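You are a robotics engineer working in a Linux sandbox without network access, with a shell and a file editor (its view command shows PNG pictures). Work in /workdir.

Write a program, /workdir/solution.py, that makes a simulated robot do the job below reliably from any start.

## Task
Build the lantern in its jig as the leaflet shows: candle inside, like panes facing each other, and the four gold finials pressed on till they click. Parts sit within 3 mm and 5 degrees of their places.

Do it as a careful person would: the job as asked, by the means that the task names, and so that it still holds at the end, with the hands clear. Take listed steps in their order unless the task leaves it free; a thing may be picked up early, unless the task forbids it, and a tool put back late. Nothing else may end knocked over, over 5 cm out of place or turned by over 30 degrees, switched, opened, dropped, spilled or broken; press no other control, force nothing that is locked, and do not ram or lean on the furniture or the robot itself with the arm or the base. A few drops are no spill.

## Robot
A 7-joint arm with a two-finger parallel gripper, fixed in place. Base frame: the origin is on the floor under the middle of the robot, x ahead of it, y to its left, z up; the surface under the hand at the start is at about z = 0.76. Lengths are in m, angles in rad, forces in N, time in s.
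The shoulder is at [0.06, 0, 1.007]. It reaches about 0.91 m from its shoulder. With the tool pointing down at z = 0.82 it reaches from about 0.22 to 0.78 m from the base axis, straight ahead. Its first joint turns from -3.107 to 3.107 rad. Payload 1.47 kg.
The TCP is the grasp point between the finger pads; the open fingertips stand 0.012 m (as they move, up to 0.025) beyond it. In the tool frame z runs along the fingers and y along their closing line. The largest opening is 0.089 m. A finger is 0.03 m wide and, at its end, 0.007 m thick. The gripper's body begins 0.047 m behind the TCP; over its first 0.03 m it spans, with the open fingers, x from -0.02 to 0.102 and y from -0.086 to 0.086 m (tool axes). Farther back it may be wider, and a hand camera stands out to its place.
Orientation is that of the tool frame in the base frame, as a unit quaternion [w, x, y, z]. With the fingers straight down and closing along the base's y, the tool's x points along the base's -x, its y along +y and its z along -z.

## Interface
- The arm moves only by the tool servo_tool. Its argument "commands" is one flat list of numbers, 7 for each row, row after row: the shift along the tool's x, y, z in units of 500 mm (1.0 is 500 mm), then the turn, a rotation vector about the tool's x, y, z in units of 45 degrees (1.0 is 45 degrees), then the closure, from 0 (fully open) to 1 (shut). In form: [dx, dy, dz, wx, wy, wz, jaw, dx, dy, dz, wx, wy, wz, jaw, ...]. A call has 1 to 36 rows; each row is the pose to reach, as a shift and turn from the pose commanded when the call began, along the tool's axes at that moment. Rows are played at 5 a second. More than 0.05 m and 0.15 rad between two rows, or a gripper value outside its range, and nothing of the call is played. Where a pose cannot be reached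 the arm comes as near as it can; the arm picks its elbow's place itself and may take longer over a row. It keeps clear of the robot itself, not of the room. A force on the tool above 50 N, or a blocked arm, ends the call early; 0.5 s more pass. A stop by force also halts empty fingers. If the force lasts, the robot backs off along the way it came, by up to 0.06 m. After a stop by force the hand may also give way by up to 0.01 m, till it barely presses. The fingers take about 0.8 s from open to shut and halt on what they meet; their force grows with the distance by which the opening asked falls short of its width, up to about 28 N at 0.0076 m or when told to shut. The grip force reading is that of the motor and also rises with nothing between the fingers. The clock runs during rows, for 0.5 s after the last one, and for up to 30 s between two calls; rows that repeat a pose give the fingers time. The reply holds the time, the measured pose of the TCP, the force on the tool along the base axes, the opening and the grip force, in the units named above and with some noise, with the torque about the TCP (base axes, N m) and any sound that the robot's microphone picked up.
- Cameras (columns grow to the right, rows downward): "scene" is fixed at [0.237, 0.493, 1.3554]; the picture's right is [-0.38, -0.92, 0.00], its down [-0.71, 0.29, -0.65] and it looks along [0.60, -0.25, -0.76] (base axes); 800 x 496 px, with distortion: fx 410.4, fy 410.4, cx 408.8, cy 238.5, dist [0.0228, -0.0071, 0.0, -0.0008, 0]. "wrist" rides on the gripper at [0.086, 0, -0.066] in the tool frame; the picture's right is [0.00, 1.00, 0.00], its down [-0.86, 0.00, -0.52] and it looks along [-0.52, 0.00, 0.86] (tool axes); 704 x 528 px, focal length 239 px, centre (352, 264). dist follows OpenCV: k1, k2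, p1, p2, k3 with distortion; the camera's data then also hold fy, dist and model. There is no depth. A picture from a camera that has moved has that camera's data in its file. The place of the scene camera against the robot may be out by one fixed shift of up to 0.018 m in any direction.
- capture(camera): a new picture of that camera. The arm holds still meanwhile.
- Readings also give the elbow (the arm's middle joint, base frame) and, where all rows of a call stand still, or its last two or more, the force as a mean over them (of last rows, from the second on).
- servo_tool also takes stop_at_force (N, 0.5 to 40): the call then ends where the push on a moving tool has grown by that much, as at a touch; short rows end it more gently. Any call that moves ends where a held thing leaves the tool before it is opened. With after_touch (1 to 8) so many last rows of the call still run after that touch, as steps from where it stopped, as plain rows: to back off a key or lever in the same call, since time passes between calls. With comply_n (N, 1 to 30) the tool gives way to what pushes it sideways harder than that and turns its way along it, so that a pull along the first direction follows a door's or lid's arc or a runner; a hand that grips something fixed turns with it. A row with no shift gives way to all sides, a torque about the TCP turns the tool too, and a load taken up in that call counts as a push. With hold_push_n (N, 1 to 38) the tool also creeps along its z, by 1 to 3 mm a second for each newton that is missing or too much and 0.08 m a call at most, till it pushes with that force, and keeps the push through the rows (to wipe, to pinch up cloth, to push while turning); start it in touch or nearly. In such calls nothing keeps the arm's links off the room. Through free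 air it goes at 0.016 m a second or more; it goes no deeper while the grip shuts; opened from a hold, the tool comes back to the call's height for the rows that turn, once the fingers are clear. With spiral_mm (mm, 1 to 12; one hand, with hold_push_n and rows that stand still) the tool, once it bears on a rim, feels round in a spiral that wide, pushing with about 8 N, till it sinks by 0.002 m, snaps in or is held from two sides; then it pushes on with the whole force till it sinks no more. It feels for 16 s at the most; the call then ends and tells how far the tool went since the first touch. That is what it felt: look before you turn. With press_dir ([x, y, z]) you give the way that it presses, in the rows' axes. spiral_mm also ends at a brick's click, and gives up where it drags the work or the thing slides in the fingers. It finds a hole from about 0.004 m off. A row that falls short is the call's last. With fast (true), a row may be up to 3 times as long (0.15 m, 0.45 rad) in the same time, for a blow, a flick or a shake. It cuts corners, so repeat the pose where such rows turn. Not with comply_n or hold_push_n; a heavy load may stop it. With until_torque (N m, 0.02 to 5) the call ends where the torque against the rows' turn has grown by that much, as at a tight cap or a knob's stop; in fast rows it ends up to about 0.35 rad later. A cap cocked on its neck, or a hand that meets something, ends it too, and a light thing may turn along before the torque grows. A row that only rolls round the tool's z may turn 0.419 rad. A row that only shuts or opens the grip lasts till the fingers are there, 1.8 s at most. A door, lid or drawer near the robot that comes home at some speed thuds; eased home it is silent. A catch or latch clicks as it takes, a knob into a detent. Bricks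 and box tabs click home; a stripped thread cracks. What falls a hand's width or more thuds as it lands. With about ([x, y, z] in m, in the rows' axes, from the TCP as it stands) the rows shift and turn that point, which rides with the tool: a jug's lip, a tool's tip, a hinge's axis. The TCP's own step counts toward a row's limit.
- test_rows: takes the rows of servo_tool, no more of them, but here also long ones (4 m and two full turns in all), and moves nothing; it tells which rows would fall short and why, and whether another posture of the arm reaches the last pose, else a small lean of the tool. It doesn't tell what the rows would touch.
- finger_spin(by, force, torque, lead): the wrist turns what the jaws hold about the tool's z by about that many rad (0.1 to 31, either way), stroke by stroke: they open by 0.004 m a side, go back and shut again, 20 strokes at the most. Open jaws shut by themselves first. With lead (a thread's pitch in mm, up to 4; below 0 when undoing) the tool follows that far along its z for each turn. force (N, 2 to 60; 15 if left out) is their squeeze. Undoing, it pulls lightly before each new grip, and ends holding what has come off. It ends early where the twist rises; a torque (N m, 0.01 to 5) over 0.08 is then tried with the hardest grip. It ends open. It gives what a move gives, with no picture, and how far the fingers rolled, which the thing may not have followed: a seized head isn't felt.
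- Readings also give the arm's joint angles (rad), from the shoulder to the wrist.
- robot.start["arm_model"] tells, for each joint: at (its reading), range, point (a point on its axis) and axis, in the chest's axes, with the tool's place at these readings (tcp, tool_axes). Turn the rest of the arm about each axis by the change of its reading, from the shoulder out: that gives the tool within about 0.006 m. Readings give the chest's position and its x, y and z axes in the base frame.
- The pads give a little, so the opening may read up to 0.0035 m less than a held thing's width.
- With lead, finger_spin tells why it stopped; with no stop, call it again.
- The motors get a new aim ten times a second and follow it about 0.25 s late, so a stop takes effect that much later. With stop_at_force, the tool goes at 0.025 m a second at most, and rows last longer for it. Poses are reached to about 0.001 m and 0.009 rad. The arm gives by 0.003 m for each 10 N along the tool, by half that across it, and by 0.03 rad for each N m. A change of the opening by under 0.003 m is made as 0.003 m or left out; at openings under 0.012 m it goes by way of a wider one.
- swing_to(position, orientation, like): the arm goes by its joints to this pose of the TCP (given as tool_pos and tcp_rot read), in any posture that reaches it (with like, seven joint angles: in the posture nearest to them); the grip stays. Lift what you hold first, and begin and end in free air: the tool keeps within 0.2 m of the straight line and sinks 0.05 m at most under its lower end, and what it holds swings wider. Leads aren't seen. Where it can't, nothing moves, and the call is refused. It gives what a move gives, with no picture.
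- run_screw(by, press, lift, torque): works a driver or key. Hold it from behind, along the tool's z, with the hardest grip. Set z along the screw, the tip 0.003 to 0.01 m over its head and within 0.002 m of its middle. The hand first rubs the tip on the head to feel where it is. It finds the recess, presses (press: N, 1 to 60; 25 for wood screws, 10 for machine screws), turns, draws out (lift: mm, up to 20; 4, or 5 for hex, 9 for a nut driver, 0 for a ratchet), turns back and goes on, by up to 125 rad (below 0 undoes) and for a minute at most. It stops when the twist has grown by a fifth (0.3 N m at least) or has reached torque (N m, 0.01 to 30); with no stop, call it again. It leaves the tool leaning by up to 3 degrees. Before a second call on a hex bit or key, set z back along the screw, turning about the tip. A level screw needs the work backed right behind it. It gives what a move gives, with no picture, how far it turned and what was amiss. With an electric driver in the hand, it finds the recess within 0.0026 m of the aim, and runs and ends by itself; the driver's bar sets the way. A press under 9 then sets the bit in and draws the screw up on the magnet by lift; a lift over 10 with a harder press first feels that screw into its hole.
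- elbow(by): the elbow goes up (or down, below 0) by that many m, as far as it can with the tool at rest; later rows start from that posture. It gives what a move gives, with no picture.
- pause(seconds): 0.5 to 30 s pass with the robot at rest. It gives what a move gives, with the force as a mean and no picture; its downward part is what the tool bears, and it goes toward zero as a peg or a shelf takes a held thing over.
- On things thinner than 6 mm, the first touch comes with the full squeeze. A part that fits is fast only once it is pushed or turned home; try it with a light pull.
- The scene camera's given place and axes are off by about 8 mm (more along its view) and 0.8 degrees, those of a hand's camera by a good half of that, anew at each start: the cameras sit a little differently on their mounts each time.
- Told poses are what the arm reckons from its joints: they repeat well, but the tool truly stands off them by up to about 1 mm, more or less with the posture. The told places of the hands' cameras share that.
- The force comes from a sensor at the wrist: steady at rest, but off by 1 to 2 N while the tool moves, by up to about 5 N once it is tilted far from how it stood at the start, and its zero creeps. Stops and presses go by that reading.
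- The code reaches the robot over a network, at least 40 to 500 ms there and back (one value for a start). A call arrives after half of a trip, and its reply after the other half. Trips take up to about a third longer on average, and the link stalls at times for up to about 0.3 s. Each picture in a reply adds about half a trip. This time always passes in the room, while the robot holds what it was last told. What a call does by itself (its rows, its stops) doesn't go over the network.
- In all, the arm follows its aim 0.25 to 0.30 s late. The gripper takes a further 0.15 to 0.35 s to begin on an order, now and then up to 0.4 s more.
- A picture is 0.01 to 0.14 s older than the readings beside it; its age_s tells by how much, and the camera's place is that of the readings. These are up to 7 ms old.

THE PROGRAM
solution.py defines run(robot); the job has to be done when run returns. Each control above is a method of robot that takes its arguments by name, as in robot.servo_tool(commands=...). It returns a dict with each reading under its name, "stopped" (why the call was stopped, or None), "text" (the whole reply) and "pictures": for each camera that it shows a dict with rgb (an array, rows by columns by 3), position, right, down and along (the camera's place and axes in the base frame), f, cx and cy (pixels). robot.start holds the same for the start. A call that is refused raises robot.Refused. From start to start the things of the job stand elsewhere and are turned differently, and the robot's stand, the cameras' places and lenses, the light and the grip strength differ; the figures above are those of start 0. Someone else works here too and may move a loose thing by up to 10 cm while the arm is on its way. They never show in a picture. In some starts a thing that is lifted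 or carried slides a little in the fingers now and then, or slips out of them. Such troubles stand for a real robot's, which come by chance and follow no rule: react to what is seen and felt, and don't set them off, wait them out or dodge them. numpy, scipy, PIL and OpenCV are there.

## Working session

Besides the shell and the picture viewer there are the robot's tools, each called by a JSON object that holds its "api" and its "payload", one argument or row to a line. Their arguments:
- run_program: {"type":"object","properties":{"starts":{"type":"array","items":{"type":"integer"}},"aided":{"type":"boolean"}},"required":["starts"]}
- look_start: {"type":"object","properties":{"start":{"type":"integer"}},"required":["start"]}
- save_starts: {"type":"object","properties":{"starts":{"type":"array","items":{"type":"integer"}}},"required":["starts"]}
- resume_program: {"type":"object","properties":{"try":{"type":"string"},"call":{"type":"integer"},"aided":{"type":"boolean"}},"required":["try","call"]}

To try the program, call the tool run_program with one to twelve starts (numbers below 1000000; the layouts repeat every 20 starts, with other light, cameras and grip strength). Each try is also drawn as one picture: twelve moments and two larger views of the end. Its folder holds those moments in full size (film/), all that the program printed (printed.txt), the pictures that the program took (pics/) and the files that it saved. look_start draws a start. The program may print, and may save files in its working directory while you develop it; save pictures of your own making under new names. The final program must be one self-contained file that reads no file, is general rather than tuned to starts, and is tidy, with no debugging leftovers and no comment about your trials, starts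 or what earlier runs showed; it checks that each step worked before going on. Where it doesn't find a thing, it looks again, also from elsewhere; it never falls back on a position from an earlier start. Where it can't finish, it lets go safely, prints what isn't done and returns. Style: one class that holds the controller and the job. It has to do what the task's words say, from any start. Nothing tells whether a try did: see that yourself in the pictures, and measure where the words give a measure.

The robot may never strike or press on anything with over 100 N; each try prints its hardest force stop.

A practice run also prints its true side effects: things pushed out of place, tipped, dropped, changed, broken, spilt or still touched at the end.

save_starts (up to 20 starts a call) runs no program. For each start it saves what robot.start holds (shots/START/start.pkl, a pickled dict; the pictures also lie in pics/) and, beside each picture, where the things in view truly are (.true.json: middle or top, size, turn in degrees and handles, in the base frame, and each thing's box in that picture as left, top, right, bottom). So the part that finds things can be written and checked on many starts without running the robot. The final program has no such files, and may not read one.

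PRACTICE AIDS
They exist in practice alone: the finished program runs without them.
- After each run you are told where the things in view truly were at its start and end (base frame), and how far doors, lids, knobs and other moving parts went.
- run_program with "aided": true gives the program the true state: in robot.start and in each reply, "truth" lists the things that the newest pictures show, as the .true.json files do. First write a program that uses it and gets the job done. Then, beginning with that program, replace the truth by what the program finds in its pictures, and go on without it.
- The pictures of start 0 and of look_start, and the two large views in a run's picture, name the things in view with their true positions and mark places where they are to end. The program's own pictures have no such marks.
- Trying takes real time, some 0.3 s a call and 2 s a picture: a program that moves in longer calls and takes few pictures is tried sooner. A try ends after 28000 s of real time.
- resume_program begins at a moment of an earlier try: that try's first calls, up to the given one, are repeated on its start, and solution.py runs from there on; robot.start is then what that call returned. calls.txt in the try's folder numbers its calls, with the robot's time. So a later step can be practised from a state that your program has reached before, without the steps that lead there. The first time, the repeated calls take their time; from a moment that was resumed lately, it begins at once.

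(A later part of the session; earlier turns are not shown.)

View /workdir/v/m.png

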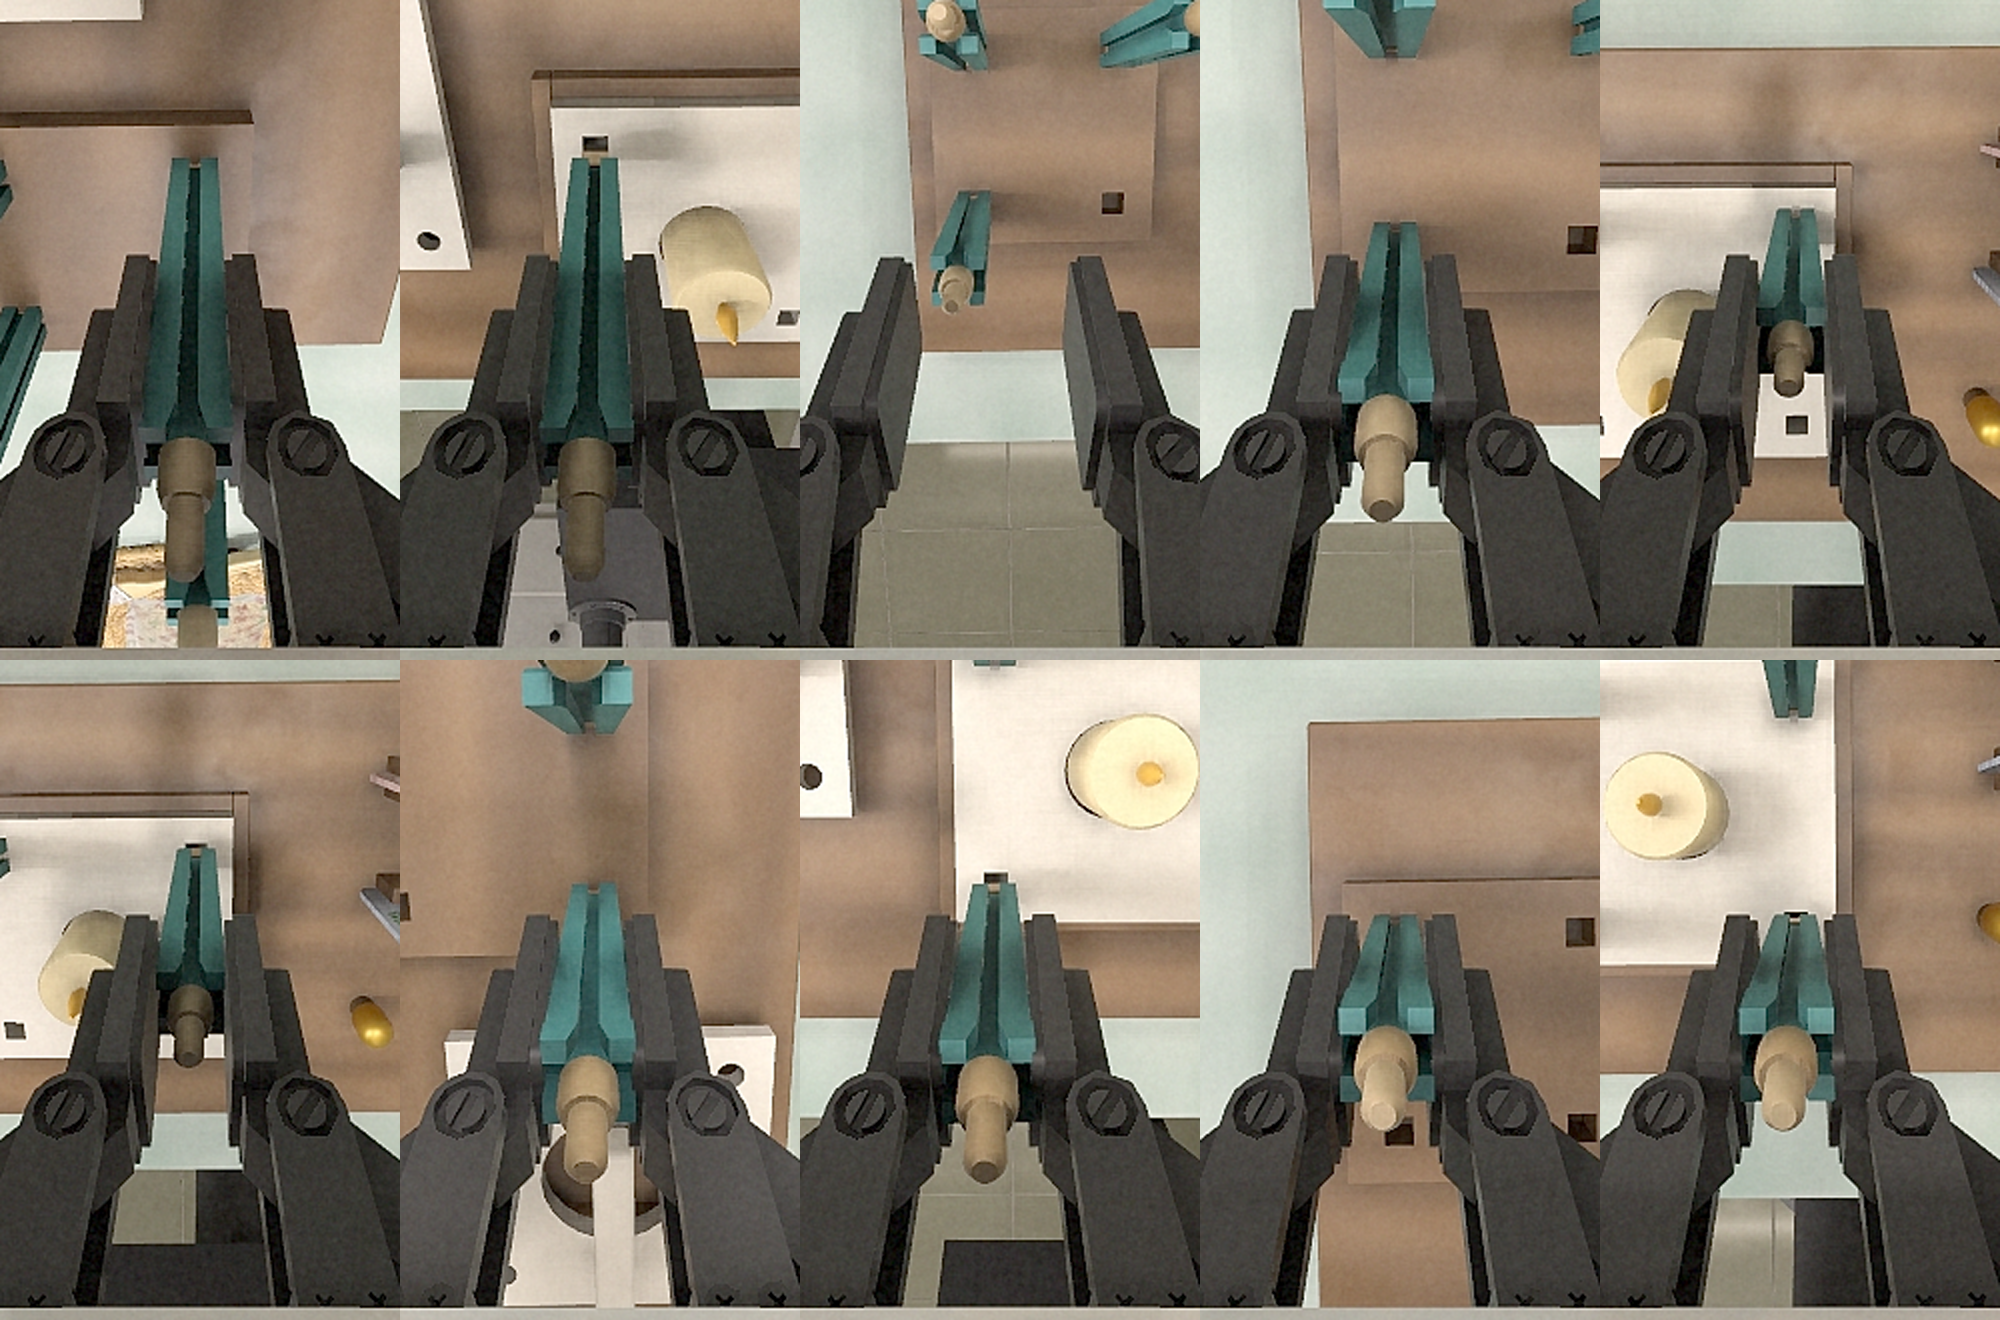

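```bash
cd /workdir && wc -l part_*.py && cat part_a.py
```

```text
  506 part_a.py
  336 part_a_old.py
  379 part_b.py
   60 part_dev.py
 1281 total
"""Builds the papered lantern: candle, posts, panes, top frame and finials, in the leaflet's order.

The hand camera is first calibrated on the lantern's foot. Every part is then found by its colour, measured by
fitting its outline, measured again in the fingers, lined up over its place and lowered by touch.
"""
from collections import Counter
from dataclasses import dataclass
from types import SimpleNamespace

import cv2
import numpy as np
from scipy.ndimage import gaussian_filter1d
from scipy.optimize import least_squares
from scipy.spatial.transform import Rotation

MM = 0.001
DEG = np.pi / 180
QUARTER = np.pi / 2


# ---------------------------------------------------------------------------------------------- geometry

def pose(position=(0, 0, 0), turn=(0, 0, 0)):
    """A 4 x 4 pose from a position and a rotation vector."""
    matrix = np.eye(4)
    matrix[:3, :3] = Rotation.from_rotvec(turn).as_matrix()
    matrix[:3, 3] = position
    return matrix


def upright(position, yaw):
    return pose(position, (0, 0, yaw))


def shifted(matrix, by):
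    return pose(by) @ matrix


def raised(matrix, by):
    return shifted(matrix, (0, 0, by))


def at_height(matrix, z):
    return raised(matrix, z - matrix[2, 3])


def inverse(matrix):
    return np.linalg.inv(matrix)


def carry(matrix, points):
    return np.asarray(points) @ matrix[:3, :3].T + matrix[:3, 3]


def rotvec(matrix):
    return Rotation.from_matrix(matrix[:3, :3]).as_rotvec()


def heading(matrix):
    return np.arctan2(matrix[1, 0], matrix[0, 0])


def apart(first, second):
    return np.linalg.norm(first[:3, 3] - second[:3, 3])


def unit(vectors):
    return vectors / np.maximum(np.linalg.norm(vectors, axis=-1, keepdims=True), 1e-12)


def grid(*axes):
    return np.stack(np.meshgrid(*axes, indexing="ij"), -1).reshape(-1, len(axes))


def box(x, y, z):
    """The corners of a box with these half widths in x and y and this span in z, all in mm."""
    return grid((-x, x), (-y, y), z) * MM


def lathe(*profile):
    """Points on a round body given as (radius, height) pairs in mm."""
    angle = np.arange(32) * np.pi / 16
    return np.array([(r * np.cos(a), r * np.sin(a), z) for r, z in profile for a in angle]) * MM


def square_rim(centre, half, count, hole=False):
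    """Points on a level square's edges with their normals, which point away from the material."""
    along = np.linspace(-1, 1, count + 2)[1:-1]
    side = np.array([(half, u * half, 0, 1, 0, 0) for u in along])
    turns = [pose(turn=(0, 0, k * QUARTER)) for k in range(4)]
    points = np.vstack([carry(turn, side[:, :3]) for turn in turns])
    normals = np.vstack([carry(turn, side[:, 3:]) for turn in turns])
    return np.hstack([(points + centre) * MM, -normals if hole else normals])


def round_hole(centre, radius, count):
    normals = np.array([(np.cos(a), np.sin(a), 0) for a in np.arange(count) * 2 * np.pi / count])
    return np.hstack([(radius * normals + centre) * MM, -normals])


# ---------------------------------------------------------------------------------------------- the kit
# A part's origin is the middle of the face that it stands on; the foot's is the middle of its top. The fingers
# close along a part's y.

CORNERS = np.array([(48, 48, 0), (48, -48, 0), (-48, 48, 0), (-48, -48, 0)])
FOOT_RIM = np.vstack([square_rim((0, 0, 0), 65, 16)] + [square_rim(c, 5.5, 3, hole=True) for c in CORNERS])
FRAME_RIM = np.vstack([square_rim((0, 0, 8), 65, 16)] + [round_hole(c + (0, 0, 8), 5.7, 12) for c in CORNERS])
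WAX = lathe((19, 0), (19, 45), (18, 46))
FLAME = lathe((1.5, 47), (2.9, 51.3), (3.2, 52.8), (2.7, 56), (0.6, 63.5))
SHAFT = box(8, 8, (0, 100))
PIN = lathe((3, 109), (3, 115.5), (1.6, 118))
SHEET = box(43, 1.5, (0, 96))
HANDLE = box(45, 7, (8, 44))
CAP = lathe((8.2, 0), (9, 1), (9, 14.5), (8.3, 17.2), (6.4, 19.5), (3.4, 21), (0.5, 21.5))
BOARD_LEVEL, TABLE_LEVEL = -22 * MM, -62 * MM


@dataclass(eq=False)
class Shape:
    """One kind of part: how it looks and how it is handled."""
    name: str
    solids: list                # convex pieces that together hold the part
    outlines: tuple = ()        # (colour, convex piece) pairs whose outline shows in pictures
    rim: np.ndarray = None      # level edges of a white plate
    probes: np.ndarray = None   # points that show the first outline's colour from every side
    turns: int = 4              # in how many turns about the upright it fits its place
    rest: float = 0.0           # the level at which it waits, from the foot's top
    grip: float = 0.0           # the height of the TCP over its origin
    width: float = 0.0          # its width between the fingers
    entry: float = 0.0          # how far above its place it begins to engage
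    aside: float = 0.0          # how far from the side it has to be seen

    @property
    def hang(self):
        """How far it reaches below the TCP."""
        return self.grip - min(solid[:, 2].min() for solid in self.solids)


ROUND = 12
FOOT = Shape("foot", [box(73, 73, (-22, -6)), box(65, 65, (-22, 0))], rim=FOOT_RIM)
CANDLE = Shape("candle", [WAX, FLAME], [("cream", WAX), ("gold", FLAME)],
               probes=grid((-11, 11), (-11, 11), (24, 44)) * MM, turns=ROUND,
               rest=BOARD_LEVEL, grip=42 * MM, width=38 * MM, entry=6 * MM)
POST = Shape("post", [SHAFT, lathe((5, 100), (5, 105), (3, 116), (1.6, 118)), box(5, 5, (-13, 0))],
             [("teal", SHAFT), ("wood", PIN)], probes=grid((-4, 4), (-4, 4), (5, 35, 65, 90)) * MM,
             rest=-8 * MM, grip=86 * MM, width=16 * MM, entry=13 * MM)
PINK, BLUE = (Shape(colour + " pane", [SHEET], [(colour, SHEET)],
                    probes=grid((-39, -13, 13, 39), (0,), (32, 52, 72, 90)) * MM, turns=2,
                    rest=BOARD_LEVEL, grip=95 * MM, width=3 * MM, entry=105 * MM, aside=60 * MM)
              for colour in ("pink", "blue"))
FRAME = Shape("top frame", [box(65, 65, (0, 8)), HANDLE], rim=FRAME_RIM, turns=2,
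              rest=-14 * MM, grip=50 * MM, width=14 * MM, entry=18 * MM)
FINIAL = Shape("finial", [CAP], [("gold", CAP)], probes=grid((-4, 4), (-4, 4), (9, 16)) * MM, turns=ROUND,
               rest=-14 * MM, grip=30 * MM, width=18 * MM, entry=10 * MM)

# The leaflet's steps: each part with its place on the foot, whose x points away from the robot.
STEPS = ([(CANDLE, upright((0, 0, -6 * MM), 0))]
         + [(POST, upright(corner * MM, 0)) for corner in CORNERS]
         + [(PINK, upright((48 * MM, 0, 0), QUARTER)), (BLUE, upright((0, 48 * MM, 0), 0)),
            (BLUE, upright((0, -48 * MM, 0), 0)), (PINK, upright((-48 * MM, 0, 0), QUARTER))]
         + [(FRAME, upright((0, 0, 100 * MM), QUARTER))]
         + [(FINIAL, upright((corner + (0, 0, 108)) * MM, 0)) for corner in CORNERS])

# Colours as spans of log(red / green), log(blue / green) and brightness, all against the foot's white.
COLOURS = {
    "teal": ((-3.0, -0.27), (-0.25, 0.3), (0.05, 0.8)),
    "gold": ((-0.05, 0.7), (-4.0, -0.58), (0.08, 1.5)),
    "cream": ((-0.06, 0.125), (-0.55, -0.1), (0.22, 1.5)),
    "wood": ((0.06, 0.36), (-0.7, -0.12), (0.12, 1.3)),
    "pink": ((0.06, 0.8), (-0.06, 0.22), (0.15, 1.5)),
    "blue": ((-0.5, 0.0), (0.06, 0.7), (0.15, 1.5)),
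}


# ---------------------------------------------------------------------------------------------- the robot

MOUNT = pose((0.0864, 0, -0.0657), (0, -31.12 * DEG, 0)) @ pose(turn=(0, 0, QUARTER))
FULL_OPENING = 0.0887
SHOULDER = np.array([0.06, 0, 1.007])
FULL_STRETCH = 0.63


def hand(position, yaw, lean=0.0):
    """A tool pose with the fingers down, the camera toward yaw and the fingers leant toward the camera's side."""
    return upright(position, yaw) @ pose(turn=(0, -lean, 0)) @ pose(turn=(np.pi, 0, 0))


def told_pose(reading):
    w, x, y, z = reading["tcp_rot"]
    return pose(reading["tool_pos"], Rotation.from_quat((x, y, z, w)).as_rotvec())


def stretch(tool):
    """How far the wrist has to be from the shoulder for this tool pose."""
    offset = carry(tool, (0, 0, -0.247)) - SHOULDER
    along = offset @ tool[:3, 2]
    return np.hypot(np.linalg.norm(np.cross(offset, tool[:3, 2])) - 0.076, along)


def straight_path(start, goal, step):
    """Poses on the way to the goal; the turn about the upright never passes through the wrist's limit."""
    swing = heading(goal) - heading(start)
    tilt = rotvec(inverse(start) @ upright((0, 0, 0), -swing) @ goal)
    shift = goal[:3, 3] - start[:3, 3]
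    count = int(max(np.linalg.norm(shift) / step, (abs(swing) + np.linalg.norm(tilt)) / 0.13)) + 1
    path = []
    for share in np.arange(1, count + 1) / count:
        path.append(upright((0, 0, 0), share * swing) @ start @ pose(turn=share * tilt))
        path[-1][:3, 3] = start[:3, 3] + share * shift
    return path


def hand_points(opening):
    """Points that fill the fingers, their links, the gripper's body and its camera, in the tool frame."""
    half = opening / 2 / MM
    blocks = (((-15, 15), (half, half + 12), (-12, 25)), ((-17, 17), (half, half + 24), (-26, -12)),
              ((-17, 17), (half, half + 44), (-47, -35)), ((-20, 110), (0, 55), (-77, -47)),
              ((-75, 110), (0, 55), (-130, -77)))
    side = np.vstack([grid(np.linspace(*x, 12), np.linspace(*y, 5), np.linspace(*z, 4)) for x, y, z in blocks]) * MM
    return np.vstack([side, side * (1, -1, 1)])


def clearance(points, parts):
    """The least distance from these points to the boxes round the parts."""
    gaps = [1.0]
    for part in parts:
        local = carry(inverse(part.pose), points)
        for solid in part.shape.solids:
            outside = np.maximum(np.maximum(solid.min(0) - local, local - solid.max(0)), 0)
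            gaps.append(np.linalg.norm(outside, axis=1).min())
    return min(gaps)


def finger_reach(opening):
    """How far the fingertips stand beyond the TCP."""
    return np.interp(opening, (0, 0.018, 0.044, 0.07, FULL_OPENING), (0.0255, 0.0253, 0.0232, 0.018, 0.012))


def finger_solids(opening):
    """Convex pieces round both fingers and their links, in the tool frame."""
    tip, half = finger_reach(opening), opening / 2
    rings = ((0.009, tip), (0.015, tip - 0.03), (0.022, tip - 0.048), (0.045, tip - 0.062), (0.045, -0.06))
    pieces = []
    for side in (-1, 1):
        levels = [grid((-0.017, 0.017), (side * half, side * (half + thick)), (z,)) for thick, z in rings]
        pieces += [np.vstack(pair) for pair in zip(levels, levels[1:])]
    return pieces


# ---------------------------------------------------------------------------------------------- pictures

def make_picture(data, correction, opening, white):
    told = np.eye(4)
    told[:3, :3] = Rotation.from_matrix(np.column_stack([data["right"], data["down"], data["along"]])).as_matrix()
    told[:3, 3] = data["position"]
    return SimpleNamespace(
        rgb=cv2.GaussianBlur(data["rgb"].astype(np.float32), (0, 0), 0.6), told=told, camera=told @ correction,
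        tool=told @ inverse(MOUNT), f=data["f"], centre=np.array([data["cx"], data["cy"]]) - 0.5,
        opening=opening, white=white, tints={})


def project(picture, points, camera=None):
    camera = picture.camera if camera is None else camera
    local = (points - camera[:3, 3]) @ camera[:3, :3]
    return picture.f * local[..., :2] / np.maximum(local[..., 2:], 0.01) + picture.centre


def read(image, pixels):
    """Bilinear values of an image at these pixels; beyond its border they are zero."""
    flat = pixels.reshape(-1, 2).astype(np.float32)
    rows = -(-len(flat) // 1024)
    values = cv2.remap(image, np.resize(flat, (rows, 1024, 2)), None, cv2.INTER_LINEAR)
    return values.reshape(rows * 1024, -1)[:len(flat)].reshape(pixels.shape[:-1] + image.shape[2:])


def tint(picture, colour):
    """How well each pixel matches one of the kit's colours, from 0 to 1."""
    if colour not in picture.tints:
        rgb = (cv2.GaussianBlur(picture.rgb, (0, 0), 0.6) + 2) / picture.white
        measures = np.log(rgb[..., 0] / rgb[..., 1]), np.log(rgb[..., 2] / rgb[..., 1]), rgb.mean(2)
        match = 1.0
        for measure, (low, high) in zip(measures, COLOURS[colour]):
            match = match * np.clip(np.minimum(measure - low, high - measure) / 0.06 + 0.5, 0, 1)
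        picture.tints[colour] = match.astype(np.float32)
    return picture.tints[colour]


def clear_view(picture, solids=(), margin=3):
    """A mask of the pixels that neither the gripper nor these convex solids (base frame) cover."""
    height, width = picture.rgb.shape[:2]
    mask = np.zeros((height, width), np.uint8)
    mask[3:int(0.9 * height), 3:width - 3] = 1
    for solid in [carry(picture.tool, piece) for piece in finger_solids(picture.opening)] + list(solids):
        pixels = np.clip(project(picture, solid), -4000, 4000)
        cv2.fillConvexPoly(mask, cv2.convexHull(np.round(pixels).astype(np.int32)), 0)
    return cv2.erode(mask, np.ones((2 * margin + 1,) * 2, np.uint8)).astype(np.float32)


def outline(picture, placed, solid):
    """Points of a convex solid that lie on its outline in the picture, with the outline's outward normals."""
    pixels = project(picture, carry(placed, solid))
    order = cv2.convexHull(pixels.astype(np.float32), returnPoints=False).ravel()
    points, normals, run = [], [], 0.0
    for a, b in zip(order, np.roll(order, -1)):
        edge = pixels[b] - pixels[a]
        length = np.linalg.norm(edge)
        run += length
        if run < 2 or length < 0.3:
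            continue
        run, count = 0.0, int(np.clip(length / 2, 1, 14))
        normal = np.array([edge[1], -edge[0]]) / length
        normal *= np.sign(normal @ (pixels[a] - pixels.mean(0)))
        points += [solid[a] + (solid[b] - solid[a]) * (k + 1) / (count + 1) for k in range(count)]
        normals += [normal] * count
    return np.reshape(points, (-1, 3)), np.reshape(normals, (-1, 2))


def rim_normals(picture, placed, rim):
    points, outward = rim[:, :3], rim[:, 3:]
    pixels = project(picture, carry(placed, points))
    along = project(picture, carry(placed, points + 0.1 * MM * np.cross(outward, (0, 0, 1)))) - pixels
    across = project(picture, carry(placed, points + 0.1 * MM * outward)) - pixels
    normals = unit(along[:, ::-1] * (1, -1))
    return normals * np.sign((normals * across).sum(1, keepdims=True))


def find_edges(picture, pixels, normals, colour, reach):
    """Searches along each normal for where the colour (or, with none, the brightness) ends."""
    offsets = np.arange(-reach - 2, reach + 2.01, 0.25)
    line = pixels[:, None] + offsets[:, None] * normals[:, None]
    beside = (normals[:, ::-1] * (0.7, -0.7))[:, None]
    profile = sum(read(picture.rgb, line + k * beside) for k in (-1, 0, 1)) / 3
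    slope = 4 * gaussian_filter1d(profile, 2.5, axis=1, order=1)
    if colour is None:
        steepness = score = -slope.mean(2)
        least = 6.0
    else:
        match = read(tint(picture, colour), line)
        steepness = np.sqrt((slope ** 2).mean(2))
        score = np.sqrt(steepness) * (np.roll(match, 7, 1) - np.roll(match, -7, 1))
        least = 0.55
    peaks = (steepness >= np.roll(steepness, 1, 1)) & (steepness > np.roll(steepness, -1, 1))
    score = score * peaks * (np.abs(offsets) <= reach)
    best = np.argmax(score / (1 + 0.5 * (offsets / reach) ** 2), 1).clip(1, len(offsets) - 2)
    rows = np.arange(len(best))
    before, top, after = (steepness[rows, best + k] for k in (-1, 0, 1))
    offset = offsets[best] + 0.125 * np.clip((before - after) / np.minimum(before - 2 * top + after, -1e-6), -2, 2)
    return pixels + offset[:, None] * normals, score[rows, best] > least


def match_edges(picture, mask, shape, placed, reach):
    """Pairs a shape's visible edge points with edges in the picture; also tells how many were looked for."""
    groups = [(colour,) + outline(picture, placed, solid) for colour, solid in shape.outlines]
    if shape.rim is not None:
        groups.append((None, shape.rim[:, :3], rim_normals(picture, placed, shape.rim)))
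    pairs, sought = [], 0
    for colour, points, normals in groups:
        pixels = project(picture, carry(placed, points))
        seen = read(mask, pixels) > 0.5
        if seen.any():
            edges, found = find_edges(picture, pixels[seen], normals[seen], colour, reach)
            pairs.append(np.hstack([points[seen], edges, normals[seen]])[found])
            sought += seen.sum()
    return np.vstack(pairs) if pairs else np.zeros((0, 7)), sought


def edge_errors(picture, pairs, placed, camera=None):
    return ((project(picture, carry(placed, pairs[:, :3]), camera) - pairs[:, 3:5]) * pairs[:, 5:]).sum(1)


def soften(errors, scale):
    """Turns errors into ones whose squares grow only slowly for outliers."""
    return np.sign(errors) * scale * np.sqrt(np.log1p((errors / scale) ** 2))


def fit_shape(views, shape, guess, spread, axes=None, reaches=(8, 4, 2)):
    """Fits a shape's pose to (picture, mask) views.

    spread gives the expected error of the guess: three shifts and three turns, along and about the axes (the
    guess's own, if none are given). The result also tells what share of the visible outline was matched.
    """
    axes = guess if axes is None else axes
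    spread, local = np.asarray(spread, float), inverse(axes) @ guess
    free = np.flatnonzero(spread)

    def place(values):
        change = np.zeros(6)
        change[free] = values[:-1] * spread[free]
        return axes @ pose(change[:3], change[3:]) @ local

    def errors(values):
        placed = place(values)
        return np.concatenate([edge_errors(view[0], pairs, placed) + 0.3 * values[-1]
                               for view, (pairs, _) in zip(views, matches)])

    values = np.zeros(len(free) + 1)
    for reach in reaches:
        matches = [match_edges(picture, mask, shape, place(values), reach) for picture, mask in views]
        values = least_squares(lambda v: np.r_[soften(errors(v), max(0.5, reach / 3)) / 0.5, v], values,
                               method="lm", max_nfev=100).x
    matched = int((np.abs(errors(values)) < 1).sum())
    sought = sum(count for _, count in matches)
    return SimpleNamespace(pose=place(values), matched=matched, share=matched / max(sought, 1))


def fit_camera(pictures, foot):
    """The hand camera's offset from its told place and the foot's pose, from many pictures of the foot."""
    spread = np.array([8 * MM] * 3 + [1 * DEG] * 3 + [20 * MM] * 3 + [5 * DEG, 0.4])

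    def unpack(values):
        v = values * spread
        return pose(v[:3], v[3:6]), foot @ upright(v[6:9], v[9]), v[10]

    def errors(values):
        correction, placed, bias = unpack(values)
        return np.concatenate([edge_errors(picture, pairs, placed, picture.told @ correction) + bias
                               for picture, (pairs, _) in zip(pictures, matches)])

    values = np.zeros(len(spread))
    masks = [clear_view(picture, margin=10) for picture in pictures]
    for reach in (14, 10, 6, 3, 2, 2):
        correction, placed, _ = unpack(values)
        for picture in pictures:
            picture.camera = picture.told @ correction
        matches = [match_edges(picture, mask, FOOT, placed, reach) for picture, mask in zip(pictures, masks)]
        values = least_squares(lambda v: np.r_[soften(errors(v), max(0.4, reach / 4)) / 0.4, v], values,
                               method="lm", max_nfev=200).x
    correction, placed, _ = unpack(values)
    share = (np.abs(errors(values)) < 1).sum() / max(sum(count for _, count in matches), 1)
    return correction, placed, share


def find_plate(picture, z, bore):
    """The likeliest pose of a white plate with four corner holes and a middle hole of radius bore, and its score."""
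    xs, ys = np.arange(0.1, 0.9, 2 * MM), np.arange(-0.7, 0.7, 2 * MM)
    plan = read(picture.rgb.mean(2), project(picture, grid(xs, ys, (z,)))).reshape(len(xs), len(ys))
    span = np.arange(-52, 53) * 2.0
    best = 0.0, np.eye(4)
    for yaw in np.arange(-45, 45, 3) * DEG:
        local = np.abs(carry(upright((0, 0, 0), -yaw), grid(span, span, (0,)))[:, :2]).reshape(len(span), -1, 2)
        white = (local.max(2) < 65) & (np.abs(local - 48).max(2) > 5.5) & (np.linalg.norm(local, axis=2) >= bore)
        weights = (local.max(2) < 72) / (local.max(2) < 72).sum()
        pattern = white - (weights * white).sum()
        pattern /= np.sqrt((weights * pattern ** 2).sum())
        variance = cv2.filter2D(plan ** 2, -1, weights) - cv2.filter2D(plan, -1, weights) ** 2
        scores = cv2.filter2D(plan, -1, weights * pattern) / np.sqrt(np.maximum(variance, 100))
        row, column = np.unravel_index(scores.argmax(), scores.shape)
        if scores[row, column] > best[0]:
            best = scores[row, column], upright((xs[row], ys[column], z), yaw)
    return best


def along_handle(pictures, frame):
    """The frame's pose, turned so that its x runs along the handle, which shows white across the middle hole."""
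    def contrast(placed):
        hole = carry(placed, lathe(*[(radius, 8) for radius in range(6, 30, 3)]))
        total = 0.0
        for picture in pictures:
            pixels = project(picture, hole)
            hidden = 1 - read(clear_view(picture, [carry(placed, HANDLE)], margin=0), pixels)
            total += np.cov(hidden, read(picture.rgb.mean(2), pixels))[0, 1]
        return total

    return max((frame, frame @ upright((0, 0, 0), QUARTER)), key=contrast)


def colour_peaks(views, shape, foot, level):
    """Poses on and round the board at which a shape standing at this level would show its colour best."""
    places = grid(np.arange(-0.225, 0.226, 3 * MM), np.arange(-0.5, 0.501, 3 * MM), (level,))
    places = carry(foot, places[np.abs(places[:, :2]).max(1) > 0.075])
    matches = [tint(picture, shape.outlines[0][0]) * mask for picture, mask in views]
    matches = [match - cv2.blur(match, (121, 121)) for match in matches]
    peaks = []
    for yaw in heading(foot) + np.array((0, QUARTER) if shape.turns == 2 else (0,)):
        probes = carry(upright((0, 0, 0), yaw), shape.probes)
        scores = [np.mean([read(match, project(picture, places + probe)) for probe in probes], 0)
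                  for (picture, _), match in zip(views, matches)]
        scores = np.sort(scores, 0)[-3:].mean(0)
        for _ in range(8):
            best = scores.argmax()
            if scores[best] < 0.3:
                break
            peaks.append(upright(places[best], yaw))
            scores[np.linalg.norm(places - places[best], axis=1) < 0.03] = 0
    return peaks


def standing_spread(shape, shift):
    """The spread for fitting a part that stands upright at a known level."""
    return shift, shift, 0, 0, 0, 0 if shape.turns == ROUND else shift / 0.06


def find_parts(pictures, shape, foot, level):
    """Poses of the parts of this shape that stand at this level, the surest first."""
    views = [(picture, clear_view(picture)) for picture in pictures]
    if shape is FRAME:
        plates = [find_plate(picture, foot[2, 3] + level + 8 * MM, 31) for picture in pictures]
        guesses = [raised(plate, -8 * MM) for score, plate in plates if score > 0.5 and apart(plate, foot) > 0.1]
    else:
        guesses = colour_peaks(views, shape, foot, level)
    fits = [fit_shape(views, shape, guess, standing_spread(shape, 6 * MM), reaches=(6, 3, 2)) for guess in guesses]
    found = []
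    for fit in sorted(fits, key=lambda fit: -fit.share):
        if fit.share > 0.4 and all(apart(fit.pose, other) > 0.03 for other in found):
            found.append(along_handle(pictures, fit.pose) if shape is FRAME else fit.pose)
    return found
```

```bash
cd /workdir && cat part_b.py
```

```text
# ---------------------------------------------------------------------------------------------- the job

PLAY = 20 * MM        # how much wider than a part the fingers open
LOOK = 65 * MM        # how far above its grip a part is looked at
HOVER = 12 * MM       # the gap under a part while it is lined up
PAD = 12 * MM         # the middle of the finger pads, beyond the TCP
LEANS = np.array((0, 10, 20, 30)) * DEG
NUDGES = np.array([(0, 0), (0, 0), (1.5, 0), (-1.5, 0), (0, 1.5), (0, -1.5), (3, 0), (-3, 0), (4.5, 0), (-4.5, 0)]) * MM
FOOT_LOOKOUTS = ((0.46, 0.0), (0.46, 0.25), (0.46, -0.25), (0.34, 0.0), (0.58, 0.0))
CALIBRATION_VIEWS = (   # place from the foot, yaw and roll
    ((0, 0, 0.13), 0, 0), ((-0.04, 0.06, 0.15), 0, 0.35), ((-0.04, -0.06, 0.15), 0, -0.35),
    ((0.02, 0.02, 0.13), -QUARTER, 0), ((0.03, 0.04, 0.13), -2.4, 0),
    ((-0.02, -0.02, 0.13), QUARTER, 0), ((0.03, -0.04, 0.13), 2.4, 0))


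class Mishap(Exception):
    """Something went wrong with one part, which may be tried again."""


class GiveUp(Exception):
    """The job cannot go on."""


@dataclass(eq=False)
class Part:
    shape: Shape
    pose: np.ndarray


class LanternBuilder:
    """Drives the arm and builds the lantern."""

    def __init__(self, robot):
        self.robot = robot
        self.reading = robot.start
        self.tool = told_pose(robot.start)
        self.opening = FULL_OPENING
        self.correction = np.eye(4)
        self.white = None
        self.foot = None
        self.loose = []
        self.built = []
        self.held = None
        self.steps_left = list(STEPS)

    # ------------------------------------------------------------------------------------------ moving

    def play(self, path, touch=None):
        """Runs the tool through these poses. Tells whether it met the force `touch` on the way."""
        options = {"stop_at_force": touch} if touch else {}
        while path:
            count = 36 if abs(heading(path[-1]) - heading(self.tool)) < 3 else 20
            rows, path = path[:count], path[count:]
            steps = [inverse(self.tool) @ row for row in rows]
            commands = [np.r_[step[:3, 3] / 0.5, rotvec(step) / (45 * DEG), 1 - self.opening / FULL_OPENING]
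                        for step in steps]
            self.reading = self.robot.servo_tool(commands=np.ravel(commands).tolist(), **options)
            self.tool, stop = rows[-1], self.reading["stopped"]
            if stop and "as was asked" in stop:
                self.tool = at_height(self.tool, self.reading["tool_pos"][2])
                return True
            if stop or apart(self.tool, told_pose(self.reading)) > 0.025:
                self.tool = told_pose(self.reading)
                raise Mishap(stop or "the arm fell short")
        return False

    def move(self, goal, step=0.04, settle=0):
        self.play(straight_path(self.tool, goal, step) + [goal] * settle)

    def lower(self, by, touch, step=1 * MM):
        """Goes straight down. Tells whether it touched something."""
        return self.play(straight_path(self.tool, raised(self.tool, -by), step), touch)

    def set_opening(self, opening):
        self.opening = min(opening, FULL_OPENING)
        self.play([self.tool] * 5)

    def safe_level(self, hanging=0.0):
        """The height of the TCP at which the fingers, and what hangs from them, pass over everything."""
        tops = [carry(part.pose, solid)[:, 2].max() for part in self.loose + self.built for solid in part.shape.solids]
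        return max(tops + [self.foot[2, 3] + 0.118]) + max(hanging, 0.04) + 0.015

    def travel(self, goal):
        """Goes up, across and down to the goal."""
        hanging = 0.0
        if self.held:
            placed = self.tool @ self.held.pose
            hanging = self.tool[2, 3] - carry(placed, np.vstack(self.held.shape.solids))[:, 2].min()
        level = self.safe_level(hanging)
        if self.tool[2, 3] < level - 5 * MM:
            self.move(at_height(self.tool, level))
        if goal[2, 3] < level:
            self.move(at_height(goal, level))
        self.move(goal, settle=2)

    # ------------------------------------------------------------------------------------------ looking

    def look(self):
        data = self.robot.capture(camera="wrist")["pictures"]["wrist"]
        picture = make_picture(data, self.correction, self.reading["grip_width"], self.white)
        self.tool = picture.tool
        return picture

    def view(self, picture, hiding=()):
        """A picture with the mask of what the gripper and these parts leave in sight."""
        solids = [carry(part.pose, solid) for part in hiding for solid in part.shape.solids]
        return [(picture, clear_view(picture, solids))]

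    def find_foot(self):
        """Finds the foot and calibrates the hand camera on it."""
        w, x, y, z = 0.0, np.cos(7.5 * DEG), 0.0, np.sin(7.5 * DEG)
        self.reading = self.robot.swing_to(position=[0.46, 0.0, 1.13], orientation=[w, x, y, z],
                                           like=[0.0, -0.2, 0.0, 1.9, 0.0, 1.4, 0.0])
        self.tool = told_pose(self.reading)
        for x, y in FOOT_LOOKOUTS:
            self.move(hand((x, y, 1.13), 0, 15 * DEG), settle=2)
            score, self.foot = find_plate(self.look(), 0.76 - TABLE_LEVEL, 0)
            if score > 0.7 and self.calibrate():
                return
            self.move(at_height(self.tool, 1.13))
        raise GiveUp("the lantern's foot is not to be found")

    def calibrate(self):
        pictures = []
        for offset, yaw, roll in CALIBRATION_VIEWS:
            goal = hand(self.foot[:3, 3] + offset, yaw) @ pose(turn=(roll, 0, 0))
            if pictures:
                self.move(goal, settle=2)
            else:
                self.travel(goal)
            pictures.append(self.look())
        correction, foot, share = fit_camera(pictures, self.foot)
        if share < 0.7:
            return False
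        self.correction, self.foot = correction, foot
        spots = carry(foot, grid((-0.035, 0.035), np.linspace(-0.035, 0.035, 9), (0,)))
        self.white = np.median(np.vstack([read(picture.rgb, project(picture, spots)) for picture in pictures]), 0)
        return True

    def survey(self, forward):
        """Looks along the board and lists the parts that are still needed."""
        pictures = []
        for sideways in (0.32, 0.14, -0.14, -0.32):
            self.travel(hand(carry(self.foot, (forward, sideways, 0.24)), heading(self.foot), 20 * DEG))
            pictures.append(self.look())
        self.loose = []
        for shape, needed in Counter(shape for shape, _ in self.steps_left).items():
            found = []
            for level in dict.fromkeys((shape.rest, BOARD_LEVEL, TABLE_LEVEL)):
                if len(found) < needed:
                    found += [placed for placed in find_parts(pictures, shape, self.foot, level)
                              if all(apart(placed, other) > 0.05 for other in found)]
            self.loose += [Part(shape, placed) for placed in found[:needed]]

    def nearest(self, shape):
        """The loose part of this shape that is nearest to the robot; searches for one if none is known."""
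        for forward in (None, -0.1, -0.04, -0.15):
            if forward is not None:
                self.survey(forward)
            parts = [part for part in self.loose if part.shape is shape]
            if parts:
                return min(parts, key=lambda part: np.linalg.norm(part.pose[:2, 3]))
        raise GiveUp(f"no {shape.name} is to be found")

    # ------------------------------------------------------------------------------------------ planning

    def awkwardness(self, tool, shape, others):
        """A cost for a tool pose: the wrist's twist, the arm's stretch and the nearness of other parts."""
        yaw = heading(tool)
        if abs(yaw) > 2.5 or abs(yaw - np.arctan2(tool[1, 3], tool[0, 3])) > 2.7:
            return np.inf
        reach = max(stretch(tool), stretch(at_height(tool, self.safe_level(shape.hang))))
        gap = clearance(carry(tool, hand_points(shape.width + PLAY)), others)
        return 0.1 * abs(yaw) + 200 * max(reach - FULL_STRETCH, 0) + 3 * np.exp(-gap / 0.008)

    def plan(self, part, seat):
        """Chooses the grip, as the tool's pose on the part, and how to count the part's and its seat's turn."""
        shape = part.shape
        others = [other for other in self.loose + self.built if other is not part]
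        turns = [upright((0, 0, 0), 2 * np.pi * k / shape.turns) for k in range(shape.turns)]
        plans = []
        for lean in LEANS:
            grip = hand((0, 0, shape.grip - PAD), 0, lean) @ pose((0, 0, -PAD))
            costs, ends = lean, []
            for placed in (part.pose, seat):
                options = [self.awkwardness(placed @ turn @ grip, shape, others) for turn in turns]
                costs += min(options)
                ends.append(placed @ turns[np.argmin(options)])
            plans.append((costs, grip, *ends))
        return min(plans, key=lambda plan: plan[0])[1:]

    # ------------------------------------------------------------------------------------------ picking

    def pick(self, part, seat):
        """Takes a part. Returns its seat, turned to suit the grip."""
        shape = part.shape
        grip, part.pose, seat = self.plan(part, seat)
        self.loose.remove(part)
        self.opening = shape.width + PLAY
        part.pose = self.measure(part, grip)
        self.move(raised(part.pose @ grip, LOOK))
        if self.lower(LOOK, touch=6, step=4 * MM):
            raise Mishap(f"the fingers met something on their way round the {shape.name}")
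        self.set_opening(0)
        self.held = Part(shape, inverse(self.tool) @ part.pose)
        self.held.origin = part.pose
        self.check_width()
        picture = self.look()
        self.held.pose = inverse(self.tool) @ part.pose
        self.held.seen = self.fit_held(picture, self.held.pose, (2 * MM, 0.5 * MM, 2 * MM, 1 * DEG, 1 * DEG, 0))
        self.move(raised(self.tool, 0.03), step=7 * MM)
        self.check_width()
        return seat

    def measure(self, part, grip):
        """The pose of a loose part from close by."""
        shape, placed = part.shape, part.pose
        side = -np.sign(placed[:2, 1] @ placed[:2, 3])
        for _ in range(3):
            self.travel(raised(placed @ pose((0, side * shape.aside, 0)) @ grip, LOOK))
            fit = fit_shape(self.view(self.look()), shape, placed, standing_spread(shape, 4 * MM))
            if fit.share < 0.42:
                break
            if apart(fit.pose, placed) < 5 * MM:
                return fit.pose
            placed = fit.pose
        self.loose = [other for other in self.loose if other.shape is not shape]
        raise Mishap(f"the {shape.name} is not where it was")

    def check_width(self):
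        if not -3.6 * MM < self.reading["grip_width"] - self.held.shape.width < 3 * MM \
                or self.reading["grip_width"] < 1 * MM:
            raise Mishap(f"the {self.held.shape.name} is not in the fingers")

    def fit_held(self, picture, guess, spread, reaches=(8, 4, 2)):
        """Fits the held part, turning it about the pads. Both guess and result are in the tool frame."""
        placed, shape = picture.tool @ guess, self.held.shape
        fit = fit_shape(self.view(picture), shape, placed, spread, placed @ pose((0, 0, shape.grip - PAD)), reaches)
        return inverse(picture.tool) @ fit.pose if fit.share > 0.2 and fit.matched >= 10 else guess

    def track_held(self, picture):
        """Follows the held part where it has slid or turned in the fingers."""
        held = self.held
        seen = self.fit_held(picture, held.seen, (2 * MM, 0.5 * MM, 5 * MM, 1 * DEG, 3 * DEG, 0), (12, 6, 3, 2))
        if apart(seen, held.seen) > 1.5 * MM:
            held.pose, held.seen = seen @ inverse(held.seen) @ held.pose, seen
        yaw = 1 * DEG * (held.shape.turns == 2)
        held.pose = self.fit_held(picture, held.pose, (0, 0.5 * MM, 0, 0.5 * DEG, 0, yaw), (3, 2))

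    # ------------------------------------------------------------------------------------------ placing

    def sight(self, picture, seat):
        """The seat as this picture shows it, by the foot or, once that is on, the top frame."""
        frames = [part for part in self.built if part.shape is FRAME]
        mark = frames[0] if frames else Part(FOOT, self.foot)
        hiding = [part for part in self.loose + self.built if part is not mark and
                  (not frames or part.shape is FINIAL)] + [Part(self.held.shape, picture.tool @ self.held.pose)]
        if frames:
            hiding.append(Part(Shape("handle", [HANDLE]), mark.pose))
        fit = fit_shape(self.view(picture, hiding), mark.shape, mark.pose, standing_spread(FOOT, 1 * MM), None, (4, 2))
        return fit.pose @ inverse(mark.pose) @ seat if fit.share > 0.5 else seat

    def line_up(self, seat, nudge):
        """Brings the held part right over its seat. Returns the seat as last seen."""
        for _ in range(4):
            picture = self.look()
            self.track_held(picture)
            site = self.sight(picture, seat)
            wanted = site @ pose((*nudge, self.held.shape.entry + HOVER))
            error = inverse(wanted) @ self.tool @ self.held.pose
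            self.move(wanted @ inverse(self.held.pose), step=0.01, settle=1)
            if np.linalg.norm(error[:2, 3]) < 1 * MM and np.linalg.norm(rotvec(error)) < 1 * DEG:
                break
        return site

    def insert(self, seat):
        """Lowers the held part into its seat by touch, trying again a little aside where it is held up."""
        shape = self.held.shape
        self.travel(raised(seat, shape.entry + HOVER) @ inverse(self.held.pose))
        for nudge in NUDGES:
            site = self.line_up(seat, nudge)
            above = self.tool
            for level, step in ((shape.entry + 3 * MM, 3 * MM), (max(shape.entry - 18 * MM, 6 * MM), 1 * MM),
                                (6 * MM, 4 * MM), (-8 * MM, 1 * MM)):
                if self.height_over(site) > level + 1 * MM and self.lower(self.height_over(site) - level, 5, step):
                    break
            if self.height_over(site) < 3.5 * MM:
                return site
            self.move(above, step=0.01, settle=2)
        raise GiveUp(f"the {shape.name} does not go into its place")

    def height_over(self, site):
        return (self.tool @ self.held.pose)[2, 3] - site[2, 3]

    def release(self):
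        shape, self.held = self.held.shape, None
        self.set_opening(shape.width + 0.75 * PLAY)
        self.move(raised(self.tool, LOOK), settle=2)

    def shows(self, picture, part):
        """Whether the picture shows the part at its place."""
        hiding = [other for other in self.built if other.shape is POST] if part.shape in (PINK, BLUE) else []
        fit = fit_shape(self.view(picture, hiding), part.shape, part.pose, standing_spread(part.shape, 2 * MM), None, (4, 2))
        return fit.share > 0.3 and apart(fit.pose, part.pose) < 3 * MM

    def confirm(self, part):
        """Looks for the part at its place, from where the hand is and then from two other sides."""
        if self.shows(self.look(), part):
            return True
        for sideways in (0.07, -0.07):
            self.travel(hand(part.pose[:3, 3] + (-0.03, sideways, part.shape.grip + LOOK), 0) @ np.eye(4))
            if self.shows(self.look(), part):
                return True
        return False

    def press_home(self, site):
        """Presses a finial down with the shut fingertips till it clicks."""
        above = hand(raised(site, CAP[:, 2].max() + finger_reach(0) + 8 * MM)[:3, 3], heading(self.tool))
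        self.set_opening(0)
        self.move(above)
        if not self.lower(14 * MM, touch=3):
            raise Mishap("the finial is not on its pin")
        free = self.reading["wrist_force"][2]
        clicked = False
        for depth in (6 * MM,) + (2 * MM,) * 9:
            self.move(raised(self.tool, -depth), step=1 * MM)
            clicked = "heard" in self.reading and any(word in self.reading["heard"] for word in ("snap", "click"))
            if clicked or self.reading["wrist_force"][2] - free > 32:
                break
        self.move(above, step=5 * MM)
        if not clicked:
            raise GiveUp("a finial does not click")

    # ------------------------------------------------------------------------------------------ the steps

    def mount(self, shape, place):
        """Fetches a part of this shape and puts it in its place on the foot."""
        seat = self.foot @ place
        for _ in range(5):
            try:
                site = self.insert(self.pick(self.nearest(shape), seat))
                self.release()
                if not self.confirm(Part(shape, site)):
                    raise Mishap(f"the {shape.name} does not show in its place")
                if shape is FINIAL:
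                    self.press_home(site)
                self.built.append(Part(shape, site))
                return
            except Mishap as mishap:
                print(f"Trying again: {mishap}.")
                self.let_go()
        raise GiveUp(f"the {shape.name} went wrong again and again")

    def let_go(self):
        """Puts back what the fingers still hold and takes the hand up."""
        if self.held and self.reading["grip_width"] > 1 * MM:
            self.travel(raised(self.held.origin, 0.04) @ inverse(self.held.pose))
            self.lower(0.05, touch=5)
        self.held = None
        self.set_opening(self.reading["grip_width"] + PLAY)
        self.move(at_height(self.tool, max(self.tool[2, 3], self.safe_level())))

    def build(self):
        try:
            self.find_foot()
            while self.steps_left:
                self.mount(*self.steps_left[0])
                self.steps_left.pop(0)
        except (GiveUp, Mishap, self.robot.Refused) as trouble:
            print(f"Stopped: {trouble}. Not done: {', '.join(shape.name for shape, _ in self.steps_left)}.")
        else:
            print("The lantern is built.")
        self.let_go()


def run(robot):
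    LanternBuilder(robot).build()
```

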